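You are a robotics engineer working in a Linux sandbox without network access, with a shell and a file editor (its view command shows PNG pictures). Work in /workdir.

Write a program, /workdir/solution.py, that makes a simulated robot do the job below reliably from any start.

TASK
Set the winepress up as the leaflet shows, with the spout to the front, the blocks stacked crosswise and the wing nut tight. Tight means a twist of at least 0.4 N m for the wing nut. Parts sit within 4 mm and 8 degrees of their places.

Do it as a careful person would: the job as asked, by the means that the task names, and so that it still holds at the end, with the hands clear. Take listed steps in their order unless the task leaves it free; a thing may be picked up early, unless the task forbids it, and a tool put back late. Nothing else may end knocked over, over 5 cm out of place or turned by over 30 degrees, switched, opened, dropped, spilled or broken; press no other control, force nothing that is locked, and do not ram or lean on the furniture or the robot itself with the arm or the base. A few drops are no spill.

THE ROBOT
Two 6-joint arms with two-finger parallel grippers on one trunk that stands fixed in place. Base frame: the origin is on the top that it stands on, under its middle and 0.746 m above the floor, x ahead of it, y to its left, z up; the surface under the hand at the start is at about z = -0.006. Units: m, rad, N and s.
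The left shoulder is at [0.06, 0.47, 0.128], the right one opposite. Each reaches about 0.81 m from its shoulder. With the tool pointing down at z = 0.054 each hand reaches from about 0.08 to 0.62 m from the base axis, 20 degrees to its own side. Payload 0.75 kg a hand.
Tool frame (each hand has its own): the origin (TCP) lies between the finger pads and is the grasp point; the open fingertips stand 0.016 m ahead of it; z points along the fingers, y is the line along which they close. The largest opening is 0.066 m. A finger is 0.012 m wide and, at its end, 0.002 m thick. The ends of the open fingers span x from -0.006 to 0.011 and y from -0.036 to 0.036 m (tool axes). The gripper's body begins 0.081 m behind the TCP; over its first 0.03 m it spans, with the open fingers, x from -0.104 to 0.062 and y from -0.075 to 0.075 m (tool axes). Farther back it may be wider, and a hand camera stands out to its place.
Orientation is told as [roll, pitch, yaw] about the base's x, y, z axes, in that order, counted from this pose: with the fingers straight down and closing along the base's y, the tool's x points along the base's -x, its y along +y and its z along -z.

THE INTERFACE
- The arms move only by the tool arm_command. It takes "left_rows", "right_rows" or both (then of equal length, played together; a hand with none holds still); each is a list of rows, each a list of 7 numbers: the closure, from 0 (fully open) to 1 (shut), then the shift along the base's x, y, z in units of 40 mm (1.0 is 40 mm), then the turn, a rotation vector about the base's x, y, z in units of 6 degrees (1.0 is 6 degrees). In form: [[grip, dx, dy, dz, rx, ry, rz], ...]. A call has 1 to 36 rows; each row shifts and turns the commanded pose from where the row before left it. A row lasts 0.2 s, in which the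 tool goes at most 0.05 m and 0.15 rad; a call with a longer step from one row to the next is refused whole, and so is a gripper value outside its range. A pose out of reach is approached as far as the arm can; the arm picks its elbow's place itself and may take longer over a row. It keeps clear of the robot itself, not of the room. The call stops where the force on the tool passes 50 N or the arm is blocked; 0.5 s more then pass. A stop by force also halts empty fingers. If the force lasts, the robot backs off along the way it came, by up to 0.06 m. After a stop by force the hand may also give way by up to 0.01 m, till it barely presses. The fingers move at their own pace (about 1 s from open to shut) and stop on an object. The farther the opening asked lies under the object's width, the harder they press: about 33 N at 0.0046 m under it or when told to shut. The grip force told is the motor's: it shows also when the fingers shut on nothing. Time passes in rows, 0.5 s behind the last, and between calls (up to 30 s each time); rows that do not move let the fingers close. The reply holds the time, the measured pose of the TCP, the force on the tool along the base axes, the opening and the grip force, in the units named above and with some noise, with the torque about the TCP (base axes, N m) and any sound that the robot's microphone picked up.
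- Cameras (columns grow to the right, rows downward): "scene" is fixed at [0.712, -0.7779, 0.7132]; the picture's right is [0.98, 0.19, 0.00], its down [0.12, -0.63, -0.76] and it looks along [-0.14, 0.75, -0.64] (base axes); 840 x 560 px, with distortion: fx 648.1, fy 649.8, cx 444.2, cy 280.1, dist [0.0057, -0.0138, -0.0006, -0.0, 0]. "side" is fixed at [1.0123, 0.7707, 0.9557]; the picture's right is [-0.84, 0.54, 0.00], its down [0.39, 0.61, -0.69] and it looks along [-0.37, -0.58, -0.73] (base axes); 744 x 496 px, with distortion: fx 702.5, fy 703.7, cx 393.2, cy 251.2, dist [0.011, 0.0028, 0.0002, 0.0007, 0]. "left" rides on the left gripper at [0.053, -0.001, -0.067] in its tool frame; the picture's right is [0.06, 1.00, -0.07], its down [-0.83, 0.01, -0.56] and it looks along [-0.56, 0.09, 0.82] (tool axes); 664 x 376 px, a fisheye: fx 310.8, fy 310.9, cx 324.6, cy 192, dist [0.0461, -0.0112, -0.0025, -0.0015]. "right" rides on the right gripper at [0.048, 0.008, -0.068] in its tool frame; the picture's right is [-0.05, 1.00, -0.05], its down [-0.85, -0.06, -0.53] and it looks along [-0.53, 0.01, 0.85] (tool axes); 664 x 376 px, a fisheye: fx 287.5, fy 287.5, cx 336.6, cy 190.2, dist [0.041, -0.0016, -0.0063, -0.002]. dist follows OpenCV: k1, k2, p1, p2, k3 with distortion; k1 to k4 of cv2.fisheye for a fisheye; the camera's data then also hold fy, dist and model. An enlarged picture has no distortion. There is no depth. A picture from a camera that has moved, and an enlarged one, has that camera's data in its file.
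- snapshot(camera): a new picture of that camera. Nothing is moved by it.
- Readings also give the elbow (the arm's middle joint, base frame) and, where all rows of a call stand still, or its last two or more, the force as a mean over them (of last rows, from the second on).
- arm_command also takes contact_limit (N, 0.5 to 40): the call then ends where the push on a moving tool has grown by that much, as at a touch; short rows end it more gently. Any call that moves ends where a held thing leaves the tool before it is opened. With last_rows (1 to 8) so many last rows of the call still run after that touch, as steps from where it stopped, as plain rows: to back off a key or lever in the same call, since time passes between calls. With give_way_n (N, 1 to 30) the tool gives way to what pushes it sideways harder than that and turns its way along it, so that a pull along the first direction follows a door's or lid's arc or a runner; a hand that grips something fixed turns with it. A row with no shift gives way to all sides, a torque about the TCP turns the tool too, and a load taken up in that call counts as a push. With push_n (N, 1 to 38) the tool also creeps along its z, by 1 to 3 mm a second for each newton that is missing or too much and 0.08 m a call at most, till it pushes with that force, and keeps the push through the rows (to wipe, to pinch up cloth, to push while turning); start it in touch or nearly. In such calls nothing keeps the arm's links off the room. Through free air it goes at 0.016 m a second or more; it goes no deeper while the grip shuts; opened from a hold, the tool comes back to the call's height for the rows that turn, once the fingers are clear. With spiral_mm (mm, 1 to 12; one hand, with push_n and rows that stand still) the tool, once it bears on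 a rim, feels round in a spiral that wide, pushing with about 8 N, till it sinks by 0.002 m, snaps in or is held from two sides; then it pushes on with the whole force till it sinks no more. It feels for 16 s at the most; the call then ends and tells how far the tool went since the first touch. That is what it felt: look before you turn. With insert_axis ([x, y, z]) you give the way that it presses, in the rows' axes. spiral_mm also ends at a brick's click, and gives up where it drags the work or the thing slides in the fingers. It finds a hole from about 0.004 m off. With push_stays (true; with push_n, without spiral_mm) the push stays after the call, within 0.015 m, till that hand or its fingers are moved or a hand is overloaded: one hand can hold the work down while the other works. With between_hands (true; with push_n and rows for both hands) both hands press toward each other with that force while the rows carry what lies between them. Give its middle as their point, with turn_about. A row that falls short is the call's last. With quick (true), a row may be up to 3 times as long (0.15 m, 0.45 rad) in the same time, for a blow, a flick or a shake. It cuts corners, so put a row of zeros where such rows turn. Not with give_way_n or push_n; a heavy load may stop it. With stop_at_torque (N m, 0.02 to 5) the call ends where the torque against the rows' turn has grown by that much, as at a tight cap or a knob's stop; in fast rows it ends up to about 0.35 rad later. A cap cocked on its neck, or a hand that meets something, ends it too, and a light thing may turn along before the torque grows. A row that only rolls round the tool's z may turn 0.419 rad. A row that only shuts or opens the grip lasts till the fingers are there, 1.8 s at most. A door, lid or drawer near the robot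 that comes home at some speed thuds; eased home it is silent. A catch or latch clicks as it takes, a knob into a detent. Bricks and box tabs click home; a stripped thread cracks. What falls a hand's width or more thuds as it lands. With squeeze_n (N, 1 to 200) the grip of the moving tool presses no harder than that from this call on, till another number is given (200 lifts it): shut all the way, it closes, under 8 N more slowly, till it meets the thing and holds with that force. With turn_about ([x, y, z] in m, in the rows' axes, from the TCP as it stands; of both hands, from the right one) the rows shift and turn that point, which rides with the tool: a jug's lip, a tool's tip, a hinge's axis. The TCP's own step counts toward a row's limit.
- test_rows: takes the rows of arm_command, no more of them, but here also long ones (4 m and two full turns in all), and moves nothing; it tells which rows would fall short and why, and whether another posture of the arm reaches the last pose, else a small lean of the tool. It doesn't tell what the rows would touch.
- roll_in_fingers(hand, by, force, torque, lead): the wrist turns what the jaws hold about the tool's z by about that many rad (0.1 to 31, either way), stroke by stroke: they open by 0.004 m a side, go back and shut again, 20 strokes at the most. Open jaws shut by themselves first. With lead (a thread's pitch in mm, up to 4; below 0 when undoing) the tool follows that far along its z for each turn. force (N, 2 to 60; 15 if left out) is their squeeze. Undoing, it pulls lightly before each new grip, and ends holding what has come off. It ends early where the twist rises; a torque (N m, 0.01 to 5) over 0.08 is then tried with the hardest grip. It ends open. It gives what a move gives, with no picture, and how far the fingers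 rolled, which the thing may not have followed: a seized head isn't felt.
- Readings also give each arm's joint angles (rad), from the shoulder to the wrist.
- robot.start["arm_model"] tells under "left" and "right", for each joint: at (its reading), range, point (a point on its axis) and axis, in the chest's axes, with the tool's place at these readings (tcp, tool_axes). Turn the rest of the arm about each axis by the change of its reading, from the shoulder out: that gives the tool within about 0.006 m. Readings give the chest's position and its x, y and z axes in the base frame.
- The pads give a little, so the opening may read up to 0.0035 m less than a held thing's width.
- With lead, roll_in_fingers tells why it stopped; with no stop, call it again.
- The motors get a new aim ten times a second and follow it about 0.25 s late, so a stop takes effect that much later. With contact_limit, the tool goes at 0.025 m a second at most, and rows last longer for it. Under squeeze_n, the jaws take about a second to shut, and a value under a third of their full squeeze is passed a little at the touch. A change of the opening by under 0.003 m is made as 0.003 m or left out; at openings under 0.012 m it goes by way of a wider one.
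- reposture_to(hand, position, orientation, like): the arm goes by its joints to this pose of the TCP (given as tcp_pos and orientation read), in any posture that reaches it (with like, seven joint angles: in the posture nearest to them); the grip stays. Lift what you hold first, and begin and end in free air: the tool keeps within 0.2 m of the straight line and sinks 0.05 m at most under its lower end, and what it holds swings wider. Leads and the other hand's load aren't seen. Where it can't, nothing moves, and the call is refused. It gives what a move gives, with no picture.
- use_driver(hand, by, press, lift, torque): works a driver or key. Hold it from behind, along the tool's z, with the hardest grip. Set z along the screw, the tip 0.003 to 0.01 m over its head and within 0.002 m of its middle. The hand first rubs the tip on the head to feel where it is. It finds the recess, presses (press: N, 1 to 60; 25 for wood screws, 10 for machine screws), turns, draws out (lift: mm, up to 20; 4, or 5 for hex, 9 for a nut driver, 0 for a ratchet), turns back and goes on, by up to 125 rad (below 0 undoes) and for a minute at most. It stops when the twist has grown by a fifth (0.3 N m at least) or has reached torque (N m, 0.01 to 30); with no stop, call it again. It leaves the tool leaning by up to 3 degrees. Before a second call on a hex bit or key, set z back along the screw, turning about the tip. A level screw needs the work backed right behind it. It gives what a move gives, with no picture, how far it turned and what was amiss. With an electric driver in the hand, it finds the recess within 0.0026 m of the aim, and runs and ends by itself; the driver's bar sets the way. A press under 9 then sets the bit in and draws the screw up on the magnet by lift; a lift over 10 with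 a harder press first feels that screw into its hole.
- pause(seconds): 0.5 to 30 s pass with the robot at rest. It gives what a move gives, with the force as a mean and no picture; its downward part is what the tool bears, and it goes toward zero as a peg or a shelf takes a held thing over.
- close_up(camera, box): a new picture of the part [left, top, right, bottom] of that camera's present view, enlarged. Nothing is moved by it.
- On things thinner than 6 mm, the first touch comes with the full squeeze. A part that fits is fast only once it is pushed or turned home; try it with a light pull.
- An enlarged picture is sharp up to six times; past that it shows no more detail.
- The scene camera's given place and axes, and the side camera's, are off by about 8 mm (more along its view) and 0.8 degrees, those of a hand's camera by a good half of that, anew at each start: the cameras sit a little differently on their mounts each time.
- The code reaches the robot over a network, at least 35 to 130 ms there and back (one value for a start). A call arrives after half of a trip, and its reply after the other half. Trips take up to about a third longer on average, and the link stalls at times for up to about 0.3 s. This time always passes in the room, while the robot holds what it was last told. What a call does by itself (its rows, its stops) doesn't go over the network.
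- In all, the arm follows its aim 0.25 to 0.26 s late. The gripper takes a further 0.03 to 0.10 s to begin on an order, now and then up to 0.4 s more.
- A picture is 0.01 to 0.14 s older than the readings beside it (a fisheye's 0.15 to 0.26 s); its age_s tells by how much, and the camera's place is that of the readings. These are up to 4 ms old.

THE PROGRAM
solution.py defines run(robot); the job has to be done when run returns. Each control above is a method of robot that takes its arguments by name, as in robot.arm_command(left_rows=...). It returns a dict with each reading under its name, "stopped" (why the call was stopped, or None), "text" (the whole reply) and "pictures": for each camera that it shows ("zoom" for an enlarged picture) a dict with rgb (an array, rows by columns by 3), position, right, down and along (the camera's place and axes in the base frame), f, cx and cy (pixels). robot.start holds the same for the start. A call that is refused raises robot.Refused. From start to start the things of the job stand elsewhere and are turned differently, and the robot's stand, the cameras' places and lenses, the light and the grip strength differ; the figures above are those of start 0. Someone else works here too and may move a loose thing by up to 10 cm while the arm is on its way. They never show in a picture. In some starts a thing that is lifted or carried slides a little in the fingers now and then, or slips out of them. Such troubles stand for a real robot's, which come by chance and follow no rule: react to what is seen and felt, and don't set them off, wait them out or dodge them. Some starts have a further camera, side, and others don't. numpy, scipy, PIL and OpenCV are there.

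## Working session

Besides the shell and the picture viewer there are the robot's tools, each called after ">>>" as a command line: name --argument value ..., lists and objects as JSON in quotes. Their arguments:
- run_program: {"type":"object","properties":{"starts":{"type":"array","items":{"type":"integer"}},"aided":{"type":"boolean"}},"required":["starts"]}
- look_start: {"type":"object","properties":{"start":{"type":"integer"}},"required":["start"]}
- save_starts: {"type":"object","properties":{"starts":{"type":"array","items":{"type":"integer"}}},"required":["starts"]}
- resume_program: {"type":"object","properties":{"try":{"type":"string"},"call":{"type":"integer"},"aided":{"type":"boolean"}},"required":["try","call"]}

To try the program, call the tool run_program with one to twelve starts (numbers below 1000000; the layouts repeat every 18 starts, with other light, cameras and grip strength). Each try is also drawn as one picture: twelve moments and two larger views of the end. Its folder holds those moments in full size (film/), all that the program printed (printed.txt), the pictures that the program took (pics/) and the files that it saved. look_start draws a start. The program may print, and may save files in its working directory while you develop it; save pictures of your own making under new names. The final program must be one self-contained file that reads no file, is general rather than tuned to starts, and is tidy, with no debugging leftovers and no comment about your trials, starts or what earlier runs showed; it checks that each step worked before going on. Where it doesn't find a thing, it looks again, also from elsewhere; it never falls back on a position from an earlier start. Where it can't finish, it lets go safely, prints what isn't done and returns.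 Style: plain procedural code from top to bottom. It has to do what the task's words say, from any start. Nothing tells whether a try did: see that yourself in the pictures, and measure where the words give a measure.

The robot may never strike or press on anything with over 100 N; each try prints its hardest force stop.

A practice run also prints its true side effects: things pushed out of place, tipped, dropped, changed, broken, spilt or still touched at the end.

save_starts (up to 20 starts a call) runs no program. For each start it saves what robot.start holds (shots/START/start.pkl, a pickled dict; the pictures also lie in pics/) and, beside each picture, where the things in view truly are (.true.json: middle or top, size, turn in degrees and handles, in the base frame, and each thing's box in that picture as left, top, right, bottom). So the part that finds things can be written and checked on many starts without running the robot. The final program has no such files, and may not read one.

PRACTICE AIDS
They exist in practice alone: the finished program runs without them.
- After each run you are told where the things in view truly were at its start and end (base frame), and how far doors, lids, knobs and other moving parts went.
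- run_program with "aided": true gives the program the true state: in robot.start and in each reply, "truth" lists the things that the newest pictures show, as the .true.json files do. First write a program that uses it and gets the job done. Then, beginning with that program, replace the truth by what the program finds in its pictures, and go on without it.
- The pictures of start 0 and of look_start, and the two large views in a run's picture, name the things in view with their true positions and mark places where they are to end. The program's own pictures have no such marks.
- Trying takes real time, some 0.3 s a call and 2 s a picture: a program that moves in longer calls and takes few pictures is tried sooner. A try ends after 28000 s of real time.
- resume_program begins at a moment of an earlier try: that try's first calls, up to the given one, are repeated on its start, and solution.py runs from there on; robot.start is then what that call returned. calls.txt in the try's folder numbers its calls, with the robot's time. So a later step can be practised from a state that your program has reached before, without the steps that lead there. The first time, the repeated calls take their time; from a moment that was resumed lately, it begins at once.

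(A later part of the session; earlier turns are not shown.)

```bash
cd /workdir && cat src/a_geometry.py src/b_shapes.py
```

```text
"""Sets the winepress up: pan, basket, half moons, crossed blocks, plate and a tight wing nut.

One Kalman filter holds the places of the things and cameras and the errors of the arms. It is fed by
fitting edge models of the things to the pictures. Poses are 4 x 4 matrices; units are m and rad.
"""
import cv2
import numpy as np
from scipy.spatial import cKDTree
from scipy.spatial.transform import Rotation

X, Y, Z = np.eye(3)
DEG = np.pi / 180
HANDS = ("left", "right")


# ---------------------------------------------------------------- poses

def turn(vector):
    return Rotation.from_rotvec(vector).as_matrix()


def frame(place=(0, 0, 0), axes=np.eye(3)):
    place, axes = np.asarray(place, float), np.asarray(axes)
    pose = np.zeros(np.broadcast_shapes(place.shape[:-1], axes.shape[:-2]) + (4, 4))
    pose[..., :3, :3], pose[..., :3, 3], pose[..., 3, 3] = axes, place, 1
    return pose


def about(axis, angle):
    """The turn about a unit axis as a pose, for one angle or for many."""
    angle, cross = np.asarray(angle)[..., None, None], np.cross(np.eye(3), axis)
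    return frame(axes=np.eye(3) + np.sin(angle) * cross + (1 - np.cos(angle)) * (cross @ cross))


def inverse(pose):
    return np.linalg.inv(pose)


def apply(pose, points):
    return points @ np.swapaxes(pose[..., :3, :3], -1, -2) + (pose[:3, 3] if pose.ndim == 2 else pose[..., None, :3, 3])


def nudged(pose, step):
    """The pose shifted, and turned about its own origin, by six numbers in its parent's axes."""
    return frame(pose[..., :3, 3] + step[..., :3], turn(step[..., 3:]) @ pose[..., :3, :3])


def difference(pose, origin):
    return np.r_[pose[:3, 3] - origin[:3, 3], Rotation.from_matrix(pose[:3, :3] @ origin[:3, :3].T).as_rotvec()]


def raised(pose, height):
    return frame(Z * height) @ pose


def norm(vector):
    return np.linalg.norm(vector, axis=-1)


def unit(vector):
    return vector / np.maximum(norm(vector), 1e-12)[..., None]


def heading(pose):
    return np.arctan2(pose[1, 0], pose[0, 0])


def wrapped(angle, period=2 * np.pi):
    return (angle + period / 2) % period - period / 2


# ---------------------------------------------------------------- shapes, given in mm

def edge(start, end, face_a, face_b, spacing=2.0):
    """Samples of a straight edge: point, direction and the normals of the two faces that meet in it."""
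    count = max(1, round(norm(end - start) / spacing))
    points = start + (np.arange(count)[:, None] + 0.5) / count * (end - start)
    return np.stack(np.broadcast_arrays(points, unit(end - start), face_a, face_b), 1)


def loft(low, high):
    """Edge samples and triangles of the solid between two polygons in space."""
    low, high = np.array(low, float), np.array(high, float)
    if np.cross(low, np.roll(low, -1, 0)).sum(0) @ (high - low).sum(0) < 0:
        low, high = high, low
    low_next, high_next = np.roll(low, -1, 0), np.roll(high, -1, 0)
    sides = unit(np.cross(high_next - low, high - low_next))
    bottom, top = unit(np.cross(low_next, low).sum(0)), unit(np.cross(high, high_next).sum(0))
    edges, faces = [], []
    for i, (a, b, c, d) in enumerate(zip(low, low_next, high_next, high)):
        edges += [edge(a, b, sides[i], bottom), edge(d, c, sides[i], top), edge(a, d, sides[i - 1], sides[i])]
        faces += [[a, b, c], [a, c, d], [high.mean(0), d, c], [low.mean(0), b, a]]
    return np.concatenate(edges), np.array(faces)


def prism(outline, low, high):
    return loft([(*p, low) for p in outline], [(*p, high) for p in outline])


def box(x0, x1, y0, y1, z0, z1):
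    return prism([(x0, y0), (x1, y0), (x1, y1), (x0, y1)], z0, z1)


def fin(outline, width, degrees):
    """An upright slab with a (radius, height) outline that points the given way."""
    return loft(*[apply(about(Z, degrees * DEG), np.array([(r, y, z) for r, z in outline])) for y in (-width / 2, width / 2)])


def swept(point, angles):
    return np.c_[point[0] * np.cos(angles), point[0] * np.sin(angles), np.full(len(angles), point[1])]


def lathe(outline, gap=0.0):
    """A (radius, height) outline swept about z, but for a gap around -y."""
    outline = np.array(outline, float)
    following = np.roll(outline, -1, 0)
    along = unit(following - outline)
    outward = along[:, ::-1] * [1, -1]
    facets = np.linspace(gap, 2 * np.pi - gap, 49) - np.pi / 2
    middles = (facets[1:] + facets[:-1]) / 2
    edges, faces = [], []
    for i, (a, b) in enumerate(zip(outline, following)):
        ring_a, ring_b = swept(a, facets[::2]), swept(b, facets[::2])
        if a[0] > 0:
            angles = np.linspace(facets[0], facets[-1], max(16, round(np.pi * a[0])), endpoint=False)
            edges.append(np.stack([swept(a, angles), swept((1, 0), angles + np.pi / 2),
                                   swept(outward[i - 1], angles), swept(outward[i], angles)], 1))
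            faces.append(np.stack([ring_a[:-1], ring_a[1:], ring_b[1:]], 1))
        if b[0] > 0:
            faces.append(np.stack([ring_a[:-1], ring_b[1:], ring_b[:-1]], 1))
        if a[0] > 0 and abs(outward[i, 0]) > 0.3:
            for point in np.linspace(a, b, 2 * max(1, round(norm(b - a) / 2)) + 1)[1::2]:
                edges.append(np.stack([swept(point, middles), swept(along[i], middles),
                                       swept(outward[i], facets[:-1]), swept(outward[i], facets[1:])], 1))
    return np.concatenate(edges), np.concatenate(faces)


def shape(*pieces, size=(0, 0, 0), grain=0.002):
    """Edges to fit, faces that hide and skin points to keep clear of. size tells which factors scale its axes."""
    edges = np.concatenate([piece[0] for piece in pieces])
    faces = np.concatenate([piece[1] for piece in pieces]) / 1000
    areas = norm(np.cross(faces[:, 1] - faces[:, 0], faces[:, 2] - faces[:, 0])) / 2
    random = np.random.default_rng(0)
    chosen = random.choice(faces, int(areas.sum() / grain ** 2), p=areas / areas.sum())
    skin = np.einsum("ni,nij->nj", random.dirichlet((1, 1, 1), len(chosen)), chosen)
    return {"points": edges[:, 0] / 1000, "along": edges[:, 1], "face_a": edges[:, 2], "face_b": edges[:, 3],
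            "sharp": (edges[:, 2] * edges[:, 3]).sum(1) < 0.8, "faces": faces, "skin": skin, "size": list(size)}


def half_moon():
    rim, notch = np.arccos(0.8 / 48), np.arccos(0.8 / 8)
    outline = np.r_[swept((48, 0), np.linspace(-rim, rim, 25)), swept((8, 0), np.linspace(notch, -notch, 7))]
    return shape(prism(outline[:, :2], 0, 9.8), box(16.7, 31.3, -33, 33, 9.8, 30))


def finger(side):
    """A shut finger in the tool's axes. Only the edges of its tapered end are fitted."""
    sections = []
    for x0, x1, outer, z in ((-1.5, 8.3, 1.67, 16.15), (-17.7, 17, 21.4, -28), (-21, 21, 25, -36),
                             (-24, 31, 26.5, -41), (-26, 34, 26.5, -50), (-20, 26, 26.5, -58), (-18, 24, 26.5, -72)):
        inner = 0.102 * (16.15 - z)
        sections.append([(x0, side * inner, z), (x1, side * inner, z), (x1, side * outer, z), (x0, side * outer, z)])
    pieces = [loft(low, high) for low, high in zip(sections, sections[1:])]
    return shape(*[(edges[edges[:, 0, 2] > -26], faces) for edges, faces in pieces], size=(3, 3, 3))


LEG = [(50, 19.2), (82.6, 4.5), (95.5, 4.5), (95.5, 5.8), (88.4, 19.5), (56, 34.6)]
WING = [(14, 4.1), (42.5, 12), (45, 16.4), (45, 30), (42, 34), (30.4, 34), (14, 21)]
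SHAPES = {
    "stand": shape(lathe([(0, 28.5), (58.3, 28.5), (58.3, 37), (5.8, 37), (5.8, 210), (3.3, 214.5), (0, 214.5)]),
                   fin(LEG, 16.6, 90), fin(LEG, 16.6, 210), fin(LEG, 16.6, 330)),
    "pan": shape(lathe([(71.8, 3), (71.8, 0), (74.4, 0), (78, 22), (75.4, 22)], gap=0.127),
                 lathe([(7, 0), (72.8, 0), (72.8, 3), (11.8, 3), (11.8, 24), (9.6, 28), (7, 28)]),
                 box(-11.6, -9.6, -104, -76, 0, 14.4), box(9.6, 11.6, -104, -76, 0, 14.4), box(-9.6, 9.6, -104, -74, 0, 3)),
    "basket": shape(lathe([(13.1, 0), (53.5, 0), (53.5, 74.6), (50, 74.6), (50, 56.3), (13.1, 56.3)]),
                    box(53, 75.3, -6.2, 6.2, 54, 72.7), box(-75.3, -53, -6.2, 6.2, 54, 72.7)),
    "moon": half_moon(),
    "block": shape(box(-44, 44, -10, 10, 0, 19.8)),
    "plate": shape(lathe([(7.1, 0), (40, 0), (40, 5), (38, 7.1), (14.1, 7.1), (14.1, 23), (7.1, 23)])),
    "nut": shape(lathe([(6.3, 0), (15, 0), (15, 22.2), (6.3, 22.2)]), fin(WING, 9.2, 0), fin(WING, 9.2, 180)),
    "board": shape(box(-405, 405, -154, 154, -11.5, 0), size=(1, 2, 3), grain=0.01),
    "leaflet": shape(fin([(-96.5, 3.5), (-95.3, 2.8), (54.3, 263.3), (53.1, 264)], 420.5, 90), size=(3, 3, 3), grain=0.005),
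    "finger-": finger(-1),
    "finger+": finger(1),
}
MOONS = ("moon 1", "moon 2")
BLOCKS = ("block 1", "block 2", "block 3", "block 4")
PARTS = ("pan", "basket", *MOONS, *BLOCKS, "plate", "nut")
THINGS = ("board", "leaflet", "stand", *PARTS)
MASS = {"pan": 0.17, "basket": 0.55, "moon": 0.04, "block": 0.02, "plate": 0.2, "nut": 0.1, "stand": 0.0}
SPINDLE_TOP = 0.2145


def kind(name):
    return name.split()[0]


# ---------------------------------------------------------------- the arms

SHOULDER = {"left": np.array([0.06, 0.47, 0.128]), "right": np.array([0.06, -0.47, 0.128])}
UPPER_ARM, FOREARM, HAND_LENGTH = np.array([0.05955, 0, 0.3]), 0.3, 0.19974
FINGERS_DOWN = about(Y, np.pi)
JOINT_SIGNS = {"left": np.array([-1, 1, 1, -1, 1, -1]), "right": np.ones(6)}


def links(hand, joints):
    """Poses of the upper arm, the forearm and the tool."""
    q = np.moveaxis(joints, -1, 0)
    upper = frame(SHOULDER[hand]) @ about(Z, q[0]) @ about(Y, q[1])
    fore = upper @ frame(UPPER_ARM) @ about(Y, q[2] - np.pi / 2)
    wrist = fore @ frame(X * FOREARM) @ about(X, q[3]) @ about(Y, q[4]) @ about(X, q[5])
    return upper, fore, wrist @ frame(X * HAND_LENGTH) @ about(Y, np.pi / 2)


def posture(hand, pose):
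    """Joint angles for a tool pose, elbow up; not a number where the pose is out of reach."""
    wrist = pose[..., :3, 3] - HAND_LENGTH * pose[..., :3, 2] - SHOULDER[hand]
    reach, upper = norm(wrist), norm(UPPER_ARM)
    reach = np.where((reach > 0.1) & (reach < upper + FOREARM), reach, np.nan)
    rise = np.arcsin(wrist[..., 2] / reach)
    waist = np.arctan2(wrist[..., 1], wrist[..., 0])
    lean = np.arccos((upper ** 2 + reach ** 2 - FOREARM ** 2) / (2 * upper * reach))
    slope = np.arccos((FOREARM ** 2 + reach ** 2 - upper ** 2) / (2 * FOREARM * reach)) - rise
    shoulder = np.arctan2(UPPER_ARM[2], UPPER_ARM[0]) - rise - lean
    rest = about(Y, -slope) @ about(Z, -waist) @ pose @ about(Y, -np.pi / 2)
    return np.stack([waist, shoulder, np.pi / 2 + slope - shoulder, np.arctan2(rest[..., 1, 0], -rest[..., 2, 0]),
                     np.arccos(np.clip(rest[..., 0, 0], -1, 1)), np.arctan2(rest[..., 0, 1], rest[..., 0, 2])], -1)


def jacobian(hand, joints):
    tool = links(hand, joints)[2]
    return np.stack([difference(moved, tool) for moved in links(hand, joints + 1e-6 * np.eye(6))[2]], 1) / 1e-6


def pointing(azimuth, tilt):
    """The tool's turn with the fingers tilted from straight down toward an azimuth and closing level."""
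    return about(Z, azimuth) @ about(Y, -np.asarray(tilt)) @ FINGERS_DOWN


def bearing(hand, place):
    return np.arctan2(place[1] - SHOULDER[hand][1], place[0] - SHOULDER[hand][0])


# ---------------------------------------------------------------- what is believed

ENTRIES = (*THINGS, "scene", "side", "size", *[f"{what} {hand}" for hand in HANDS for what in ("camera", "joints", "base", "sway")])
SWAY = np.array([0.002] * 3 + [0.009] * 3)
SLID = np.array([1, 1, 0, 0, 0, 15])
state = {}


class Trouble(Exception):
    """A step that did not work out."""


def entry(name):
    return slice(6 * ENTRIES.index(name), 6 * ENTRIES.index(name) + 6)


def reading(hand, what):
    return np.array(state["reply"][f"{hand}_{what}"])


def read_pose(hand):
    return frame(reading(hand, "tcp_pos"), Rotation.from_euler("xyz", reading(hand, "orientation")).as_matrix()) @ FINGERS_DOWN


def read_joints(hand):
    """The joint readings, refined by the pose reading, which has more digits."""
    coarse, fine = np.delete(reading(hand, "joint angles"), 2) * JOINT_SIGNS[hand], posture(hand, read_pose(hand))
    return fine if np.abs(fine - coarse).max() < 0.02 else coarse


def camera_pose(picture):
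    axes = np.array([picture["right"], picture["down"], picture["along"]]).T
    return frame(picture["position"], Rotation.from_matrix(axes).as_matrix())


def begin(robot):
    count = 6 * len(ENTRIES)
    state.update(robot=robot, reply=robot.start, lenses=robot.start["pictures"], doubt=np.zeros((count, count)),
                 belief={}, holder={}, stack=["stand"], closure={hand: 0.0 for hand in HANDS})
    assume("size", np.array([0.97, 1, 1, 1, 1, 1]), [0.03, 0.03, 0.03, 0, 0, 0])
    for camera, picture in state["lenses"].items():
        if camera in HANDS:
            mount = inverse(read_pose(camera)) @ camera_pose(picture)
            assume(f"camera {camera}", mount, [0.003, 0.003, 0.006] + [0.006] * 3, mount[:3, :3])
            assume(f"joints {camera}", np.zeros(6), [0.015, 0.015, 0.02, 0.04, 0.04, 0.04])
            assume(f"base {camera}", np.zeros(6), [0.006] * 3 + [0.003] * 3)
            assume(f"sway {camera}", np.zeros(6), SWAY)
        else:
            assume(camera, camera_pose(picture), [0.006, 0.006, 0.011] + [0.01] * 3, camera_pose(picture)[:3, :3])


def assume(name, value, spread, axes=np.eye(3)):
    """Starts an entry anew, unrelated to all others."""
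    root = np.kron(np.eye(2), axes) * spread
    state["belief"][name] = value
    state["doubt"][entry(name)] = state["doubt"][:, entry(name)] = 0
    state["doubt"][entry(name), entry(name)] = root @ root.T


def scale():
    return state["belief"]["size"][0]


def factors(name):
    return state["belief"]["size"][SHAPES[kind(name)]["size"]]


def known(names=THINGS):
    return [name for name in names if name in state["belief"]]


def held(hand):
    return next((name for name, holder in state["holder"].items() if holder == hand), None)


def tool(hand, joints=None):
    """Where the tool truly is, now or at the given joint readings."""
    belief = state["belief"]
    joints = read_joints(hand) if joints is None else joints
    return nudged(links(hand, joints + belief[f"joints {hand}"])[2], belief[f"base {hand}"] + belief[f"sway {hand}"])


def joints_for(hand, pose):
    """The joint readings at which the tool truly has this pose."""
    belief = state["belief"]
    return posture(hand, nudged(pose, -belief[f"base {hand}"] - belief[f"sway {hand}"])) - belief[f"joints {hand}"]


def carrier(name):
    last_word = name.split()[-1]
    return last_word if last_word in HANDS else state["holder"].get(name)


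def place(name):
    """The pose of a thing, a finger or a camera in the base frame."""
    hand = carrier(name)
    if name.startswith("finger"):
        return tool(hand) @ frame(Y * reading(hand, "finger_gap") / (2 if "+" in name else -2))
    return tool(hand) @ state["belief"][name] if hand else state["belief"][name]


def twist(pivot, axes=np.eye(3)):
    """Maps a shift and a turn about a pivot to the same motion told about the base's origin."""
    return np.block([[axes, np.cross(np.eye(3), pivot) @ axes], [np.zeros((3, 3)), axes]])


def influence(name):
    """How each of the filter's numbers moves a thing, a finger or a camera."""
    hand, result = carrier(name), np.zeros((6, len(state["doubt"])))
    parent = tool(hand) if hand else np.eye(4)
    if hand:
        result[:, entry(f"base {hand}")] = result[:, entry(f"sway {hand}")] = twist(parent[:3, 3])
        result[:, entry(f"joints {hand}")] = twist(parent[:3, 3]) @ jacobian(hand, read_joints(hand))
    if name in ENTRIES:
        result[:, entry(name)] = twist(place(name)[:3, 3], parent[:3, :3])
    return result


def corrected(belief, change):
    return {name: nudged(value, change[entry(name)]) if value.ndim == 2 else value + change[entry(name)]
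            for name, value in belief.items()}


def loosen(names, spread, pivot=None):
    """Allows that these things have moved together by about so much."""
    motion = twist(place(names[0])[:3, 3] if pivot is None else pivot) * spread
    root = np.zeros((len(state["doubt"]), 6))
    for name in names:
        root[entry(name)] = np.linalg.solve(influence(name)[:, entry(name)], motion)
    state["doubt"] = state["doubt"] + root @ root.T


def hand_over(name, hand):
    """From now on the thing moves with this hand, or with none."""
    pose, before = place(name), influence(name)
    state["holder"][name] = hand
    state["belief"][name] = inverse(tool(hand)) @ pose if hand else pose
    after, change = influence(name), np.eye(len(state["doubt"]))
    change[entry(name)] += np.linalg.solve(after[:, entry(name)], before - after)
    state["doubt"] = change @ state["doubt"] @ change.T


def rest_on(name, support, height, centred=1.0):
    """Tells the filter that a thing lies level so high above another's origin, and how near to its axis."""
    pose = place(name)
    rows = (inverse(twist(pose[:3, 3])) @ (influence(name) - influence(support)))[:5]
    rows[2, entry("size").start] = -height
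    noise = np.diag([centred, centred, 0.0005, 0.004, 0.004]) ** 2
    gain = state["doubt"] @ rows.T @ np.linalg.inv(rows @ state["doubt"] @ rows.T + noise)
    miss = difference(place(support) @ frame(Z * height * scale()), pose)[:5]
    miss[2] += miss[:2] @ place(support)[:2, 2]
    state["belief"] = corrected(state["belief"], gain @ miss)
    state["doubt"] = state["doubt"] - gain @ rows @ state["doubt"]


def note(reply):
    """Takes new readings. The part of an arm's error that goes with its posture fades as it moves."""
    before = {hand: read_joints(hand) for hand in HANDS}
    state["reply"] = reply
    for hand in HANDS:
        kept, sway = np.exp(-norm(read_joints(hand) - before[hand]) / 1.5), entry(f"sway {hand}")
        state["belief"][f"sway {hand}"] = state["belief"][f"sway {hand}"] * kept
        state["doubt"][sway] *= kept
        state["doubt"][:, sway] *= kept
        state["doubt"][sway, sway] += np.diag(SWAY ** 2) * (1 - kept ** 2)


# ---------------------------------------------------------------- the room that the arms take up

def beads(*strings):
    """Rows of x, y, z and radius for strings of balls, each given in mm as (start, end, radius, count)."""
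    return np.concatenate([np.linspace((*a, radius), (*b, radius), count) for a, b, radius, count in strings]) / 1000


UPPER_BEADS = beads(((0, 0, 0), (0, 0, 40), 62, 2), ((0, 0, 90), (0, 0, 240), 32, 7), ((5, 0, 285), (60, 0, 300), 55, 3))
FORE_BEADS = beads(((40, 0, 0), (60, 0, 0), 50, 2), ((100, 0, 0), (300, 0, 0), 33, 9))
HAND_BEADS = beads(((0, 0, -180), (0, 0, -150), 33, 2), ((-10, 0, -125), (-10, 0, -105), 28, 2), ((3, -62, -85), (3, 62, -85), 22, 9),
                   ((-52, 0, -121), (-60, 0, -121), 14, 2), ((-76, -10, -120), (-76, 10, -120), 16, 2),
                   ((-95, -10, -108), (-95, 10, -108), 16, 2))
FINGER_BEADS = beads(((-10, 14, -32), (10, 14, -32), 10, 3), ((-15, 16, -48), (22, 16, -48), 12, 4), ((-7, 16, -64), (14, 16, -64), 12, 2))


def body(hand, joints, opening):
    """Centres and radii of balls that fill an arm, all but its fingertips, for one posture or for many."""
    upper, fore, _ = links(hand, joints + state["belief"][f"joints {hand}"])
    one_finger = FINGER_BEADS + [0, opening / 2, 0, 0]
    camera = [*apply(state["belief"][f"camera {hand}"], Z * -0.011), 0.0105]
    at_tool = np.vstack([HAND_BEADS, one_finger, one_finger * [1, -1, 1, 1], camera])
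    groups = ((upper, UPPER_BEADS), (fore, FORE_BEADS), (tool(hand, joints), at_tool))
    return (np.concatenate([apply(pose, balls[:, :3]) for pose, balls in groups], -2),
            np.concatenate([balls[:, 3] for _, balls in groups]))


def fingers(hand):
    return [f"finger- {hand}", f"finger+ {hand}"]


def other(hand):
    return "left" if hand == "right" else "right"
```

```bash
cd /workdir && cat src/c_vision.py
```

```text
# ---------------------------------------------------------------- pictures

def eye(camera):
    return f"camera {camera}" if camera in HANDS else camera


def project(lens, points):
    """Pixels of points that are given in the camera's axes."""
    k = lens.get("dist", np.zeros(5))
    if lens.get("model") == "fisheye":
        off_axis = np.hypot(points[..., :1], points[..., 1:2]) + 1e-9
        angle = np.arctan2(off_axis, points[..., 2:])
        square = np.minimum(angle * angle, 2)
        flat = points[..., :2] * (angle * (1 + square * (k[0] + square * (k[1] + square * (k[2] + square * k[3])))) / off_axis)
    else:
        flat = points[..., :2] / np.maximum(points[..., 2:], 1e-3)
        square = np.minimum(flat[..., :1] ** 2 + flat[..., 1:] ** 2, 2)
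        flat = flat * (1 + square * (k[0] + square * (k[1] + square * k[4])) + 2 * flat @ [[k[3]], [k[2]]]) + square * [k[3], k[2]]
    return flat * [lens["f"], lens.get("fy", lens["f"])] + [lens["cx"], lens["cy"]]


def in_picture(lens, pixels, margin=3):
    height, width = lens["rgb"].shape[:2]
    inside = (pixels > margin).all(-1) & (pixels < [width - 1 - margin, height - 1 - margin]).all(-1)
    return inside & (norm(pixels - [lens["cx"], lens["cy"]]) < width * 0.47) if lens.get("model") == "fisheye" else inside


def picture(camera, centre=None, radius=None):
    """A new picture: the whole view, or enlarged around a point. None if the point is out of view."""
    if centre is None:
        return prepared(state["robot"].snapshot(camera=camera)["pictures"][camera], camera)
    lens, point = state["lenses"][camera], apply(inverse(place(eye(camera))), centre)
    middle, size = project(lens, point), np.array(lens["rgb"].shape[1::-1])
    if point[2] < 0.02 or not in_picture(lens, middle):
        return None
    half = np.clip(lens["f"] * radius / norm(point), 40, 160)
    corners = np.r_[np.maximum(middle - half, 0), np.minimum(middle + half, size)]
    return prepared(state["robot"].close_up(camera=camera, box=[int(c) for c in corners])["pictures"]["zoom"], camera)


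def prepared(shot, camera):
    """Adds a picture's Lab colours, their slopes, and the edges' directions as vectors of the doubled angle."""
    colours = cv2.cvtColor(shot["rgb"].astype(np.float32) / 255, cv2.COLOR_RGB2Lab)
    smooth = cv2.GaussianBlur(colours * np.float32([1, 1.5, 1.5]), (0, 0), 0.7)
    across, down = cv2.Sobel(smooth, -1, 1, 0) / 8, cv2.Sobel(smooth, -1, 0, 1) / 8
    tensor = np.dstack([(across ** 2 - down ** 2).sum(2), 2 * (across * down).sum(2), (across ** 2 + down ** 2).sum(2)])
    tensor = cv2.GaussianBlur(tensor, (0, 0), 0.8)
    grain = float(np.clip(3 * np.median(tensor[::4, ::4, 2]), 1.5, 6))
    return dict(shot, camera=camera, colours=colours, across=across, down=down, grain=grain,
                directions=tensor[..., :2] / (cv2.dilate(tensor[..., 2], np.ones((3, 3))) + 2 * grain)[..., None])


def sample(image, pixels):
    return cv2.remap(image, pixels.astype(np.float32), None, cv2.INTER_LINEAR)


def edge_pixels(view, points, along):
    """Pixels of edge samples, and the edges' normals in the picture."""
    pixels = project(view, points)
    return pixels, unit(project(view, points + 1e-4 * along) - pixels)[..., ::-1] * [-1, 1]


def doubled(normals):
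    return np.stack([normals[..., 0] ** 2 - normals[..., 1] ** 2, 2 * normals[..., 0] * normals[..., 1]], -1)


def screens(camera):
    """All that can hide something from a camera, in its axes: triangles by thing, and the balls of the arms."""
    back = inverse(place(eye(camera)))
    names = known(THINGS[1:]) + fingers("left") + fingers("right")
    faces = [apply(back @ place(name), SHAPES[kind(name)]["faces"] * factors(name)) for name in names]
    arms = [body(hand, read_joints(hand), reading(hand, "finger_gap")) for hand in HANDS if hand != camera]
    return faces, apply(back, np.concatenate([arm[0] for arm in arms])), np.concatenate([arm[1] for arm in arms])


def behind_faces(points, faces):
    normals = np.cross(faces[:, 1] - faces[:, 0], faces[:, 2] - faces[:, 0])
    depths = (normals * faces[:, 0]).sum(1)
    faces, normals, depths = faces[depths < 0], normals[depths < 0], depths[depths < 0]
    covered = (points - 0.0012 * unit(points)) @ normals.T < depths
    for corner in range(3):
        covered &= points @ np.cross(faces[:, corner - 1], faces[:, corner]).T < 0
    return covered.any(1)


def hidden(points, screen):
    meshes, centres, radii = screen
    rays = unit(points)
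    ahead = np.clip(rays @ centres.T, 0, norm(points)[:, None])
    result = (norm(centres) ** 2 - 2 * ahead * (rays @ centres.T) + ahead ** 2 < radii ** 2).any(1)
    for faces in meshes:
        middle = faces.mean((0, 1))
        near = ~result & (norm(np.cross(rays, middle)) < norm(faces - middle).max())
        if near.any():
            result[near] = behind_faces(points[near], faces)
    return result


def facing(model, points, viewpoint):
    """Weights of a shape's edge samples: whole on its outline, less on its creases, none where they face away."""
    toward = viewpoint - points
    a, b = (toward * model["face_a"]).sum(1) > 0, (toward * model["face_b"]).sum(1) > 0
    return np.where(a != b, 1.0, 0.35 * (a & model["sharp"]))


def visible_edges(view, names):
    """Samples of the edges that should show, a few pixels apart: points, directions, weights and owners."""
    back, screen, found = inverse(place(eye(view["camera"]))), screens(view["camera"]), []
    for owner, name in enumerate(names):
        model, pose = SHAPES[kind(name)], back @ place(name)
        weights = facing(model, model["points"] * factors(name), inverse(pose)[:3, 3])
        chosen = np.argsort(-weights, kind="stable")[:np.count_nonzero(weights)]
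        points = apply(pose, model["points"] * factors(name))
        chosen = chosen[(points[chosen, 2] > 0.015) & in_picture(view, project(view, points[chosen]))]
        cells = (project(view, points[chosen]) // 2.5) @ [1, 4096]
        chosen = np.sort(chosen[np.unique(cells, return_index=True)[1]])
        chosen = chosen[::len(chosen) // 400 + 1]
        chosen = chosen[~hidden(points[chosen], screen)]
        found.append((points[chosen], model["along"][chosen] @ pose[:3, :3].T, weights[chosen], np.full(len(chosen), owner)))
    return [np.concatenate(column) for column in zip(*found)]


# ---------------------------------------------------------------- fitting the belief to a picture

def linearised(view, names, root):
    """The visible edges, with how they move in the camera's axes along each column of a root of the covariance."""
    points, along, weights, owners = visible_edges(view, names)
    camera, camera_moves = place(eye(view["camera"])), influence(eye(view["camera"]))
    moves = np.zeros((len(points), 3, root.shape[1]))
    for owner in np.unique(owners):
        name, world = names[owner], apply(camera, points[owners == owner])
        pose, motion = place(name), (influence(name) - camera_moves) @ root
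        growth = root[entry("size")][SHAPES[kind(name)]["size"]] / factors(name)[:, None]
        shifts = motion[:3] - np.cross(np.eye(3), world[:, None]) @ motion[3:] + (pose[:3, :3] * apply(inverse(pose), world)[:, None]) @ growth
        moves[owners == owner] = camera[:3, :3].T @ shifts
    slack = np.hypot(0.7, 0.0003 * view["f"] / norm(points))
    return {"points": points, "along": along, "weights": weights, "owners": owners, "moves": moves, "slack": slack}


def slopes(view, edges, points):
    """Pixels, normals, and how far each edge sample goes along its normal for each of the fit's numbers."""
    pixels, normals = edge_pixels(view, points, edges["along"])
    by_axis = ((project(view, points[:, None] + 1e-5 * np.eye(3)) - pixels[:, None]) * normals[:, None]).sum(2) / 1e-5
    return pixels, normals, (by_axis[:, None] @ edges["moves"])[:, 0]


def nearest_edges(view, pixels, normals, spread):
    """For each sample the offset along its normal to the likeliest edge in the picture, and the trust in it."""
    reach = int(min(2 * spread.max(), 14)) + 2
    steps = np.arange(-reach, reach + 1.0)
    line = pixels[:, None] + steps[:, None] * normals[:, None]
    aside = 1.2 * normals[:, None, ::-1] * [1, -1]
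    across, down = [(sample(view[key], line - aside) + sample(view[key], line + aside)) / 2 for key in ("across", "down")]
    nx, ny = normals.T[:, :, None, None].astype(np.float32)
    strength, askew = norm(across * nx + down * ny), norm(across * ny - down * nx)[:, 1:-1]
    before, middle, after = strength[:, :-2], strength[:, 1:-1], strength[:, 2:]
    peak = (middle > before) & (middle >= after)
    offsets = steps[1:-1] + peak * 0.5 * (before - after) / np.minimum(before - 2 * middle + after, -1e-6)
    trust = peak * middle ** 2 / (middle ** 2 + 6 * askew ** 2 + view["grain"]) * np.exp(-0.5 * (offsets / spread[:, None]) ** 2)
    best = np.arange(len(pixels)), (trust * np.minimum(middle + 2, 12) ** 0.5).argmax(1)
    return offsets[best], trust[best]


def unclaimed(pixels, normals, offsets):
    """False where the edge that a sample found lies nearer to another, parallel edge of the model."""
    found = pixels + offsets[:, None] * normals
    near = cKDTree(pixels).query(found, 6)[1]
    parallel = np.abs((normals[near] * normals[:, None]).sum(2)) > 0.9
    nearer = np.abs((normals[near] * (found[:, None] - pixels[near])).sum(2)) < np.abs(offsets)[:, None] - 0.3
    apart = np.abs((normals[near] * (pixels[:, None] - pixels[near])).sum(2)) > 1.2
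    return ~(parallel & nearer & apart & (norm(found[:, None] - pixels[near]) < 14)).any(1)


def guesses(view, edges):
    """A few distinct starting points for a fit, from a random search that narrows down on the picture's edges."""
    _, normals, rows = slopes(view, edges, edges["points"])
    _, sizes, axes = np.linalg.svd(rows * np.sqrt(edges["weights"] / edges["weights"].sum())[:, None], full_matrices=False)
    count, starts = min(np.count_nonzero(sizes > 1.2), 7), [np.zeros(rows.shape[1])]
    if count == 0:
        return starts
    sizes, axes, few = sizes[:count], axes[:count], slice(None, None, len(rows) // 160 + 1)
    moves = (edges["moves"][few] @ axes.T).reshape(-1, count).T
    wanted = (doubled(normals[few]) * edges["weights"][few, None]).ravel() / edges["weights"][few].sum()
    random = np.random.default_rng(0)
    tries = random.normal(size=(int(np.clip(60 * np.prod(np.maximum(sizes / 2, 1)), 300, 5000)), count)) * 1.2 * sizes / (sizes + 2)
    for blur in (4.0, 2.0, 1.0):
        field = cv2.GaussianBlur(view["directions"], (0, 0), blur)
        pixels = project(view, edges["points"][few] + (tries @ moves).reshape(len(tries), -1, 3))
        scores = sample(field, pixels).reshape(len(tries), -1) @ wanted * np.hypot(1, blur) - 0.004 * (tries ** 2).sum(1)
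        ranked, best = tries[np.argsort(-scores)], []
        while len(ranked) and len(best) < 12:
            best.append(ranked[0])
            ranked = ranked[norm((ranked - ranked[0]) * sizes) > blur + 1]
        tries = np.r_[best, np.repeat(best, 60, 0) + random.normal(size=(60 * len(best), count)) * np.minimum(0.5 * blur / sizes, 0.8)]
    return starts + [guess @ axes for guess in best[:3]]


def refined(view, edges, centre, guess, spreads):
    """Robust least squares from a guess. Gives the score, the numbers, the trust by sample and the information."""
    totals = np.bincount(edges["owners"], edges["weights"])
    share = edges["weights"] * 8 / np.maximum(totals, 60)[edges["owners"]] / edges["slack"] ** 2
    for spread in spreads:
        pixels, normals, rows = slopes(view, edges, edges["points"] + edges["moves"] @ (guess - centre))
        offsets, trust = nearest_edges(view, pixels, normals, np.hypot(spread, edges["slack"]))
        trust = trust * unclaimed(pixels, normals, offsets)
        weighted = rows.T * (share * trust)
        information = weighted @ rows + np.eye(len(guess))
        guess = guess + np.linalg.solve(information, weighted @ offsets - guess)
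    return trust @ edges["weights"] / edges["weights"].sum() - 0.003 * guess @ guess, guess, trust, information


def covariance_root(view, names):
    """Columns that span the doubt about how these things lie relative to the camera."""
    rows = [influence(name) - influence(eye(view["camera"])) for name in names]
    rows = np.vstack(rows + [np.eye(len(state["doubt"]))[entry("size")]])
    sizes, axes = np.linalg.eigh(rows @ state["doubt"] @ rows.T)
    return state["doubt"] @ rows.T @ axes[:, sizes > 1e-12] / np.sqrt(sizes[sizes > 1e-12])


def fit(view, names, good=0.5):
    """Fits things to a picture together and learns from those that match. Gives the match of each one that shows."""
    _, _, weights, owners = visible_edges(view, names)
    names = [name for owner, name in enumerate(names) if weights[owners == owner].sum() > 18]
    prior, match = state["belief"], {}
    if not names:
        return match
    root = covariance_root(view, names)
    edges = linearised(view, names, root)
    starts = guesses(view, edges)
    numbers = max((refined(view, edges, starts[0], start, (4, 3, 2, 1, 0.7)) for start in starts), key=lambda result: result[0])[1]
    while names:
        state["belief"] = corrected(prior, root @ numbers)
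        edges = linearised(view, names, root)
        state["belief"] = prior
        if len(edges["points"]) < 12:
            return {**match, **dict.fromkeys(names, 0.0)}
        _, numbers, trust, information = refined(view, edges, numbers, numbers, (1.5, 1, 0.7, 0.7))
        for owner, name in enumerate(names):
            weights = edges["weights"] * (edges["owners"] == owner)
            match[name] = trust @ weights / (weights.sum() + 4)
        if min(match[name] for name in names) >= good:
            state["belief"] = corrected(prior, root @ numbers)
            state["doubt"] = state["doubt"] - root @ (np.eye(len(numbers)) - np.linalg.inv(information)) @ root.T
            break
        names = [name for name in names if match[name] >= good]
    return match
```

```bash
cd /workdir && cat src/e_motion.py src/f_plan.py
```

```text
# ---------------------------------------------------------------- moving an arm

STIFFNESS = np.array([200, 137, 310, 80, 130, 40])
PAD = np.array([0.003, 0, 0.009])
FULL_OPENING = 0.066


def send(hand, steps):
    """Plays rows of shifts and turns with the present closure."""
    rows = [[state["closure"][hand], *map(float, step / np.repeat([0.04, 6 * DEG], 3))] for step in steps]
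    for first in range(0, len(rows), 36):
        note(state["robot"].arm_command(**{f"{hand}_rows": rows[first:first + 36]}))
        if state["reply"]["stopped"]:
            raise Trouble(f"the {hand} arm stopped: {state['reply']['stopped']}")


def open_to(hand, opening):
    closure = float(np.clip(1 - opening / FULL_OPENING, 0, 1))
    if abs(closure - state["closure"][hand]) > 0.02:
        state["closure"][hand] = closure
        send(hand, np.zeros((3, 6)))


def weight(hand):
    """Force and torque about the TCP from what the hand holds."""
    name = held(hand)
    if name is None:
        return np.zeros(6)
    force = -9.81 * MASS[kind(name)] * Z
    return np.r_[force, np.cross(place(name)[:3, 3] - tool(hand)[:3, 3], force)]


def friction(hand, joints):
    """The motor torques at which the joints begin to turn backward and forward."""
    pose = links(hand, joints)[2]
    reach = norm((apply(pose, -HAND_LENGTH * Z) - SHOULDER[hand])[:2])
    middle = np.array([0, 0.34 - 2.4 * reach, -0.2, 0, 0, 0])
    width = np.array([0.4, 0.45 + 4.9 * reach, 1.7, 0.1, 0.35, 0.05]) + 0.2 * np.abs(jacobian(hand, joints).T @ weight(hand))
    return middle - width, middle + width


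def motor_torques(hand):
    """What the motors spend on friction now. The robot tells it as a force at the wrist."""
    force, torque = np.split(np.r_[reading(hand, "ft_force"), reading(hand, "torque")] - weight(hand), 2)
    return -jacobian(hand, read_joints(hand)).T @ np.r_[force, torque - np.cross(HAND_LENGTH * read_pose(hand)[:3, 2], force)]


def drive(hand, path):
    """Follows joint angles, a row each. The aim leads every joint by what it takes to overcome its friction."""
    last, torque = read_joints(hand), motor_torques(hand)
    aims, lead = [last + torque / STIFFNESS], torque
    for joints in path:
        backward, forward = friction(hand, joints)
        moving = np.abs(joints - last) > 0.0012
        lead = np.where(moving, np.where(joints > last, np.maximum(forward, torque), np.minimum(backward, torque)), lead)
        if len(aims) == 1:
            aims.append(last + lead / STIFFNESS)
        last, aim = np.where(moving, joints, last), joints + lead / STIFFNESS
        step = difference(*links(hand, np.array([aim, aims[-1]]))[2])
        aims += list(np.linspace(aims[-1], aim, int(max(norm(step[:3]) / 0.046, norm(step[3:]) / 0.14)) + 2)[1:])
    poses = links(hand, np.array(aims))[2]
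    send(hand, [difference(b, a) for a, b in zip(poses, poses[1:])])


def straight(hand, start, end, stride):
    step = difference(end, start)
    count = int(max(norm(step[:3]) / stride, norm(step[3:]) / (5 * stride))) + 1
    return joints_for(hand, nudged(start, step * np.arange(1, count + 1)[:, None] / count))


def glide(hand, pose, stride=0.012):
    path = straight(hand, tool(hand), pose, stride)
    if not np.isfinite(strain(path, spare=0)).all() or np.abs(np.diff([read_joints(hand), *path], axis=0)).max() > 0.7:
        raise Trouble(f"out of the {hand} arm's reach")
    drive(hand, path)


def settle(hand, pose, level=0.0009, height=0.0015):
    """Glides to a pose and corrects until the readings are within these bounds of it. Tells whether they are."""
    for _ in range(5):
        miss = difference(pose, tool(hand))
        if norm(miss[:2]) < level and abs(miss[2]) < height and norm(miss[3:]) < 0.012:
            return True
        glide(hand, pose)
    return False


# ---------------------------------------------------------------- keeping clear

LOWEST = np.array([-2.5, -1.2, 0.42, -2.9, 0.12, -2.95])
HIGHEST = np.array([2.5, 1.19, 2.8, 2.9, 1.97, 2.95])
TIP_POINTS = SHAPES["finger+"]["points"][SHAPES["finger+"]["sharp"]]


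def strain(joints, spare=1.0):
    """A cost that grows toward the joints' limits, the stretched elbow and the straight wrist, and is infinite at them."""
    room = np.minimum(joints - LOWEST, HIGHEST - joints) - spare * np.array([0.1, 0.03, 0.12, 0.15, 0.12, 0.15])
    cost = (np.maximum(1 - room / [0.3, 0.15, 0.45, 0.8, 0.25, 0.5], 0) ** 2) @ [1, 1, 2, 1, 1, 1]
    return np.where((room > 0).all(-1), cost, np.inf)


def skin(name):
    return SHAPES[kind(name)]["skin"] * factors(name)


def obstacles(*without):
    return cKDTree(np.concatenate([apply(place(name), skin(name)) for name in known(THINGS[1:]) if name not in without]))


def over_board(points, border=0.0):
    return (np.abs(apply(inverse(place("board")), points)[..., :2]) < factors("board")[:2] * [0.405, 0.154] - border).all(-1)


def clearance(points, tree, horizon):
    ground = place("board")[2, 3] - 0.0115 * ~over_board(points, -0.005)
    return np.minimum(tree.query(points, distance_upper_bound=horizon)[0], points[..., 2] - ground)


def crowding(hand, joints, opening, tree, berth=1.0, load=np.zeros((0, 3))):
    """For each posture a cost that is 0 with room to spare and passes 1 about where the arm or its load touches something."""
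    centres, radii = body(hand, joints, opening)
    tips = TIP_POINTS + Y * opening / 2
    points = apply(tool(hand, joints), np.concatenate([tips, tips * [1, -1, 1], load]))
    cost = 0.5 * (np.maximum(1 - clearance(points, tree, 0.004 * berth) / (0.004 * berth), 0) ** 2).sum(1)
    for group in (radii < 0.02, radii >= 0.02):
        margin = radii[group] * 0.45 * berth
        room = clearance(centres[:, group], tree, (radii[group] + margin).max()) - radii[group]
        cost = cost + 2 * (np.maximum(1 - room / margin, 0) ** 2).sum(1)
    return cost


def meets_other_arm(hand, joints):
    (mine, my_radii), (its, its_radii) = body(hand, joints, FULL_OPENING), body(other(hand), read_joints(other(hand)), FULL_OPENING)
    return (norm(mine[:, :, None] - its) < my_radii[:, None] + its_radii + 0.03).any()


def lifted(hand, pose, height, reach=0.58):
    """The pose raised, and drawn toward the shoulder as far as it takes to keep the wrist within reach."""
    wrist = apply(raised(pose, height), -HAND_LENGTH * Z) - SHOULDER[hand]
    excess = max(norm(wrist[:2]) - np.sqrt(max(reach ** 2 - wrist[2] ** 2, 0.02)), 0) if height else 0
    return frame(-excess * unit(wrist * [1, 1, 0])) @ raised(pose, height)


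def route(hand, corners, stride):
    """Joint angles through these corners, in steps that move the tool by about a stride."""
    path = []
    for start, end in zip(corners, corners[1:]):
        poses = links(hand, np.linspace(start, end, 6))[2]
        steps = np.array([difference(b, a) for a, b in zip(poses, poses[1:])])
        count = int(np.ceil(max(norm(steps[:, :3]).sum(), norm(steps[:, 3:]).sum() / 4, np.abs(end - start).max() / 5) / stride - 0.05))
        path += list(np.linspace(start, end, count + 1)[1:])
    return np.array(path or [corners[-1]])


def travel(hand, pose):
    """Goes to a pose by the shortest of some raised ways that keeps the arm and its load clear."""
    name, here, start, end = held(hand), tool(hand), read_joints(hand), joints_for(hand, pose)
    if not np.isfinite(strain(end, spare=0)):
        raise Trouble(f"out of the {hand} arm's reach")
    heights = (0, 0.05, 0.11, 0.18, 0.26)
    ups = [start] + [joints_for(hand, lifted(hand, here, height)) for height in heights[1:]]
    downs = [joints_for(hand, lifted(hand, pose, height)) for height in heights]
    ways = [np.array([start, up, down, end]) for up in ups for down in downs]
    ways = [way for way in ways if np.isfinite(way).all() and np.isfinite(strain(way[(way != start).any(1)], spare=0)).all()]
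    ways.sort(key=lambda way: norm(np.diff(links(hand, way)[2][:, :3, 3], axis=0)).sum())
    load = apply(state["belief"][name], skin(name)[:300]) if name else np.zeros((0, 3))
    tree, best = obstacles(name), (np.inf, None)
    for way in ways:
        path = np.vstack([start, route(hand, way, 0.012)])
        cost = crowding(hand, path, reading(hand, "finger_gap"), tree, 2.0, load)
        allowed = 1.3 * np.maximum(cost[0] * (np.arange(len(path)) < 6), cost[-1] * (np.arange(len(path))[::-1] < 6))
        excess = np.maximum(cost - allowed, 0).max() + 1000 * meets_other_arm(hand, path[::3])
        if excess < best[0] - 0.3:
            best = (excess, way)
        if excess < 0.3:
            break
    if best[0] > 40:
        raise Trouble(f"no free way for the {hand} arm")
    drive(hand, route(hand, best[1], 0.018 if name else 0.028))


# ---------------------------------------------------------------- choosing grips

WIDTH = {"pan": 0.003, "basket": 0.004, "moon": 0.0146, "block": 0.02, "plate": 0.0282, "nut": 0.03, "stand": 0.0166}
SEAT = {"pan": 0.037, "basket": 0.04, "moon": 0.0963, "lower": 0.1263, "upper": 0.1461, "plate": 0.1659, "nut": 0.1975}
TILTS = np.array([-30, -15, 0, 15, 27, 37, 45, 52]) * DEG


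def pinches(what):
    """Where a kind of thing can be pinched: (x, y, z) in mm, the azimuth along the pinched faces in degrees, and a cost."""
    around = range(0, 360, 15)
    if what == "pan":
        return [(*swept((75.5, 14), np.array([a * DEG]))[0], a + side, 0) for a in around if abs(a - 270) > 20 for side in (90, -90)]
    if what == "basket":
        return [(*swept((51.7, 67.5), np.array([a * DEG]))[0], a + side, 0) for a in around if 20 < a % 180 < 160 for side in (90, -90)]
    if what == "moon":
        return [(24, y, 21.5, a, (y / 35) ** 2) for y in (-22, -11, 0, 11, 22) for a in (90, -90)]
    if what == "block":
        return [(x, 0, 11.5, a, (x / 50) ** 2) for x in (-32, -22, -11, 0, 11, 22, 32) for a in (0, 180)]
    if what == "plate":
        return [(0, 0, 18, a, 0) for a in around]
    return [(0, 0, 13, a + side, (a / 35) ** 2) for a in (-30, -15, 0, 15, 30) for side in (0, 180)]


def grips(name, lean=0.0):
    """All grips as tool poses in the thing's axes, leaning sideways by so much, and their costs."""
    table = np.array(pinches(kind(name)))
    pinch = frame(table[:, :3] * scale() / 1000) @ about(Z, table[:, 3] * DEG) @ about(X, lean)
    poses = pinch[:, None] @ pointing(0, TILTS) @ frame(-PAD)
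    return poses.reshape(-1, 4, 4), (table[:, 4:] + ((TILTS - 0.4) / 1.0) ** 2).ravel()


def opening_for(name):
    return WIDTH[kind(name)] * scale() + 0.012


def rolled(angle):
    """A block tipped over one of its long bottom edges."""
    edge_at = Y * -np.sign(angle) * 0.01 * scale()
    return frame(edge_at) @ about(X, angle) @ frame(-edge_at)


def hover_height(name, goal):
    """How far over its place, given in the stand's axes, a part is lined up."""
    if kind(name) in ("moon", "block"):
        return 0.027 if kind(name) == "moon" else 0.012
    return SPINDLE_TOP * scale() - goal[2, 3] + 0.007


def backed_off(pose):
    """From where a hand looks at its grip before it takes it, and where it goes after letting go."""
    return raised(pose, 0.025) @ frame(Z * -0.045)


def strains(poses, rise):
    """The strain for each hand at tool poses and on the way up from them."""
    ways = (poses, backed_off(poses), *[raised(poses, height) for height in np.arange(rise, 0, -0.07)])
    return np.stack([np.max([strain(joints_for(hand, way)) for way in ways], 0) for hand in HANDS], -2)


def grip_crowding(name, pose, hand, tools, rise, tree):
    """The crowding of tool poses by the other things, on the way up too, and by the gripped thing at its pose."""
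    joints = joints_for(hand, tools)
    ways = [joints, joints_for(hand, backed_off(tools))] + [joints_for(hand, raised(tools, height)) for height in np.arange(rise, 0, -0.05)]
    by_others = np.max([crowding(hand, way, opening_for(name), tree) for way in ways], 0)
    return by_others + 0.5 * crowding(hand, joints, opening_for(name), cKDTree(apply(pose, skin(name))))


def free_poses(name, tree):
    """Poses on the board at which a part can be put down to be gripped anew."""
    middle = skin(name).mean(0) * [1, 1, 0]
    grid = np.array([(x, y, 0) for x in np.linspace(-0.33, 0.33, 13) for y in (-0.11, -0.04, 0.04, 0.11)])
    spots = np.vstack([apply(place("board"), grid), [*apply(place(name), middle)[:2], place("board")[2, 3]]])
    spots = spots[over_board(spots, 0.04) & (tree.query(spots + 0.01 * Z)[0] > 0.03)]
    poses = (frame(spots)[:, None] @ about(Z, np.arange(0, 360, 30) * DEG) @ frame(-middle)).reshape(-1, 4, 4)
    return poses[np.isinf(tree.query(apply(poses, skin(name)[:150]), distance_upper_bound=0.015)[0]).all(1)]


def plan(name, goals, regrips):
    """The cheapest way to bring a part to one of its goals, which are given in the stand's axes.

    Gives the cost, the hand, the grip, the pose at which to let go, and the goal if that pose is one.
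    Crowding is dear to work out, so it is added only where the best way so far passes.
    """
    leans = np.array([0, -10, 10, -20, 20]) * DEG
    pick_leans, goal_leans = leans[:5 if kind(name) in ("moon", "block") else 1], leans[:5 if kind(name) == "block" else 1]
    tree, (level, grip_costs) = obstacles(name), grips(name)
    ends = [(goal, lean) for goal in goals for lean in goal_leans]
    poses = [place(name)] * len(pick_leans) + [place("stand") @ goal @ rolled(lean) for goal, lean in ends]
    first, last = len(pick_leans), len(poses)
    poses = np.array(poses + list(free_poses(name, tree) if regrips else []))
    tools = poses[:, None] @ level
    tools[:first] = [place(name) @ grips(name, lean)[0] for lean in pick_leans]
    rise = max(hover_height(name, goals[0]), 0.025)
    costs = np.concatenate([strains(tools[:first], 0.025), strains(tools[first:last], rise), strains(tools[last:], 0)])
    extra = np.r_[(pick_leans / 0.25) ** 2, [(lean / 0.2) ** 2 for _, lean in ends], 1.3 + 1.5 * norm(poses[last:, :2, 3] - poses[0, :2, 3])]
    costs += extra[:, None, None] + grip_costs / 2
    checked = np.zeros(costs.shape, bool)
    while True:
        onward = np.full(len(poses), np.inf)
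        onward[first:last] = 0
        for _ in range(regrips):
            onward[last:] = (costs[last:] + (costs + onward[:, None, None]).min(0)).min((1, 2), initial=np.inf)
        ahead = costs + onward[:, None, None]
        total, stops = costs + ahead.min(0), []
        at = total[:first].min((1, 2)).argmin()
        if total[at].min() > 25:
            return np.inf, None, None, None, None
        while not first <= at < last:
            hand, grip = np.unravel_index(total[at].argmin(), total[at].shape)
            stops += [(at, hand, grip), (ahead[:, hand, grip].argmin(), hand, grip)]
            at = stops[-1][0]
        if all(checked[stop] for stop in stops):
            (at, hand, grip), to = stops[0], stops[1][0]
            return total[stops[0]], HANDS[hand], inverse(poses[at]) @ tools[at, grip], poses[to], ends[to - first][0] if to < last else None
        for at, hand, grip in [stop for stop in stops if not checked[stop]]:
            likely = np.argsort(np.where(checked[at, hand], np.inf, total[at, hand]))[:12]
            batch = np.unique([grip, *likely[np.isfinite(total[at, hand, likely]) & ~checked[at, hand, likely]]])
            costs[at, hand, batch] += grip_crowding(name, poses[at], HANDS[hand], tools[at, batch], rise if first <= at < last else 0.025, tree)
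            checked[at, hand, batch] = True


def best_plan(names, goals):
    """Of these parts the one that is brought most easily, with its plan."""
    plans = [(*plan(name, goals, 0), name) for name in names]
    if min(found[0] for found in plans) > 3.5:
        plans = [(*plan(name, goals, 3), name) for name in names]
    best = min(plans, key=lambda found: found[0])
    if best[1] is None:
        raise Trouble(f"no grip on the {kind(names[0])} leads to its place")
    return best[1:]


def places(step):
    """The places that the leaflet shows for a step, in the stand's axes: for each one, the poses that are alike."""
    def poses(x, y, *turns):
        return [frame(np.array([x, y, SEAT[step]]) * scale()) @ about(Z, degrees * DEG) for degrees in turns]
    if step == "pan":
        return [poses(0, 0, 0)]
    if step == "basket":
        return [poses(0, 0, 0, 180)]
    if step == "moon":
        return [poses(0, 0, 0), poses(0, 0, 180)]
    if step == "lower":
        return [poses(0, 0.022, 0, 180), poses(0, -0.022, 0, 180)]
    if step == "upper":
        return [poses(0.022, 0, 90, 270), poses(-0.022, 0, 90, 270)]
    return [poses(0, 0, *range(0, 360, 15))]
```

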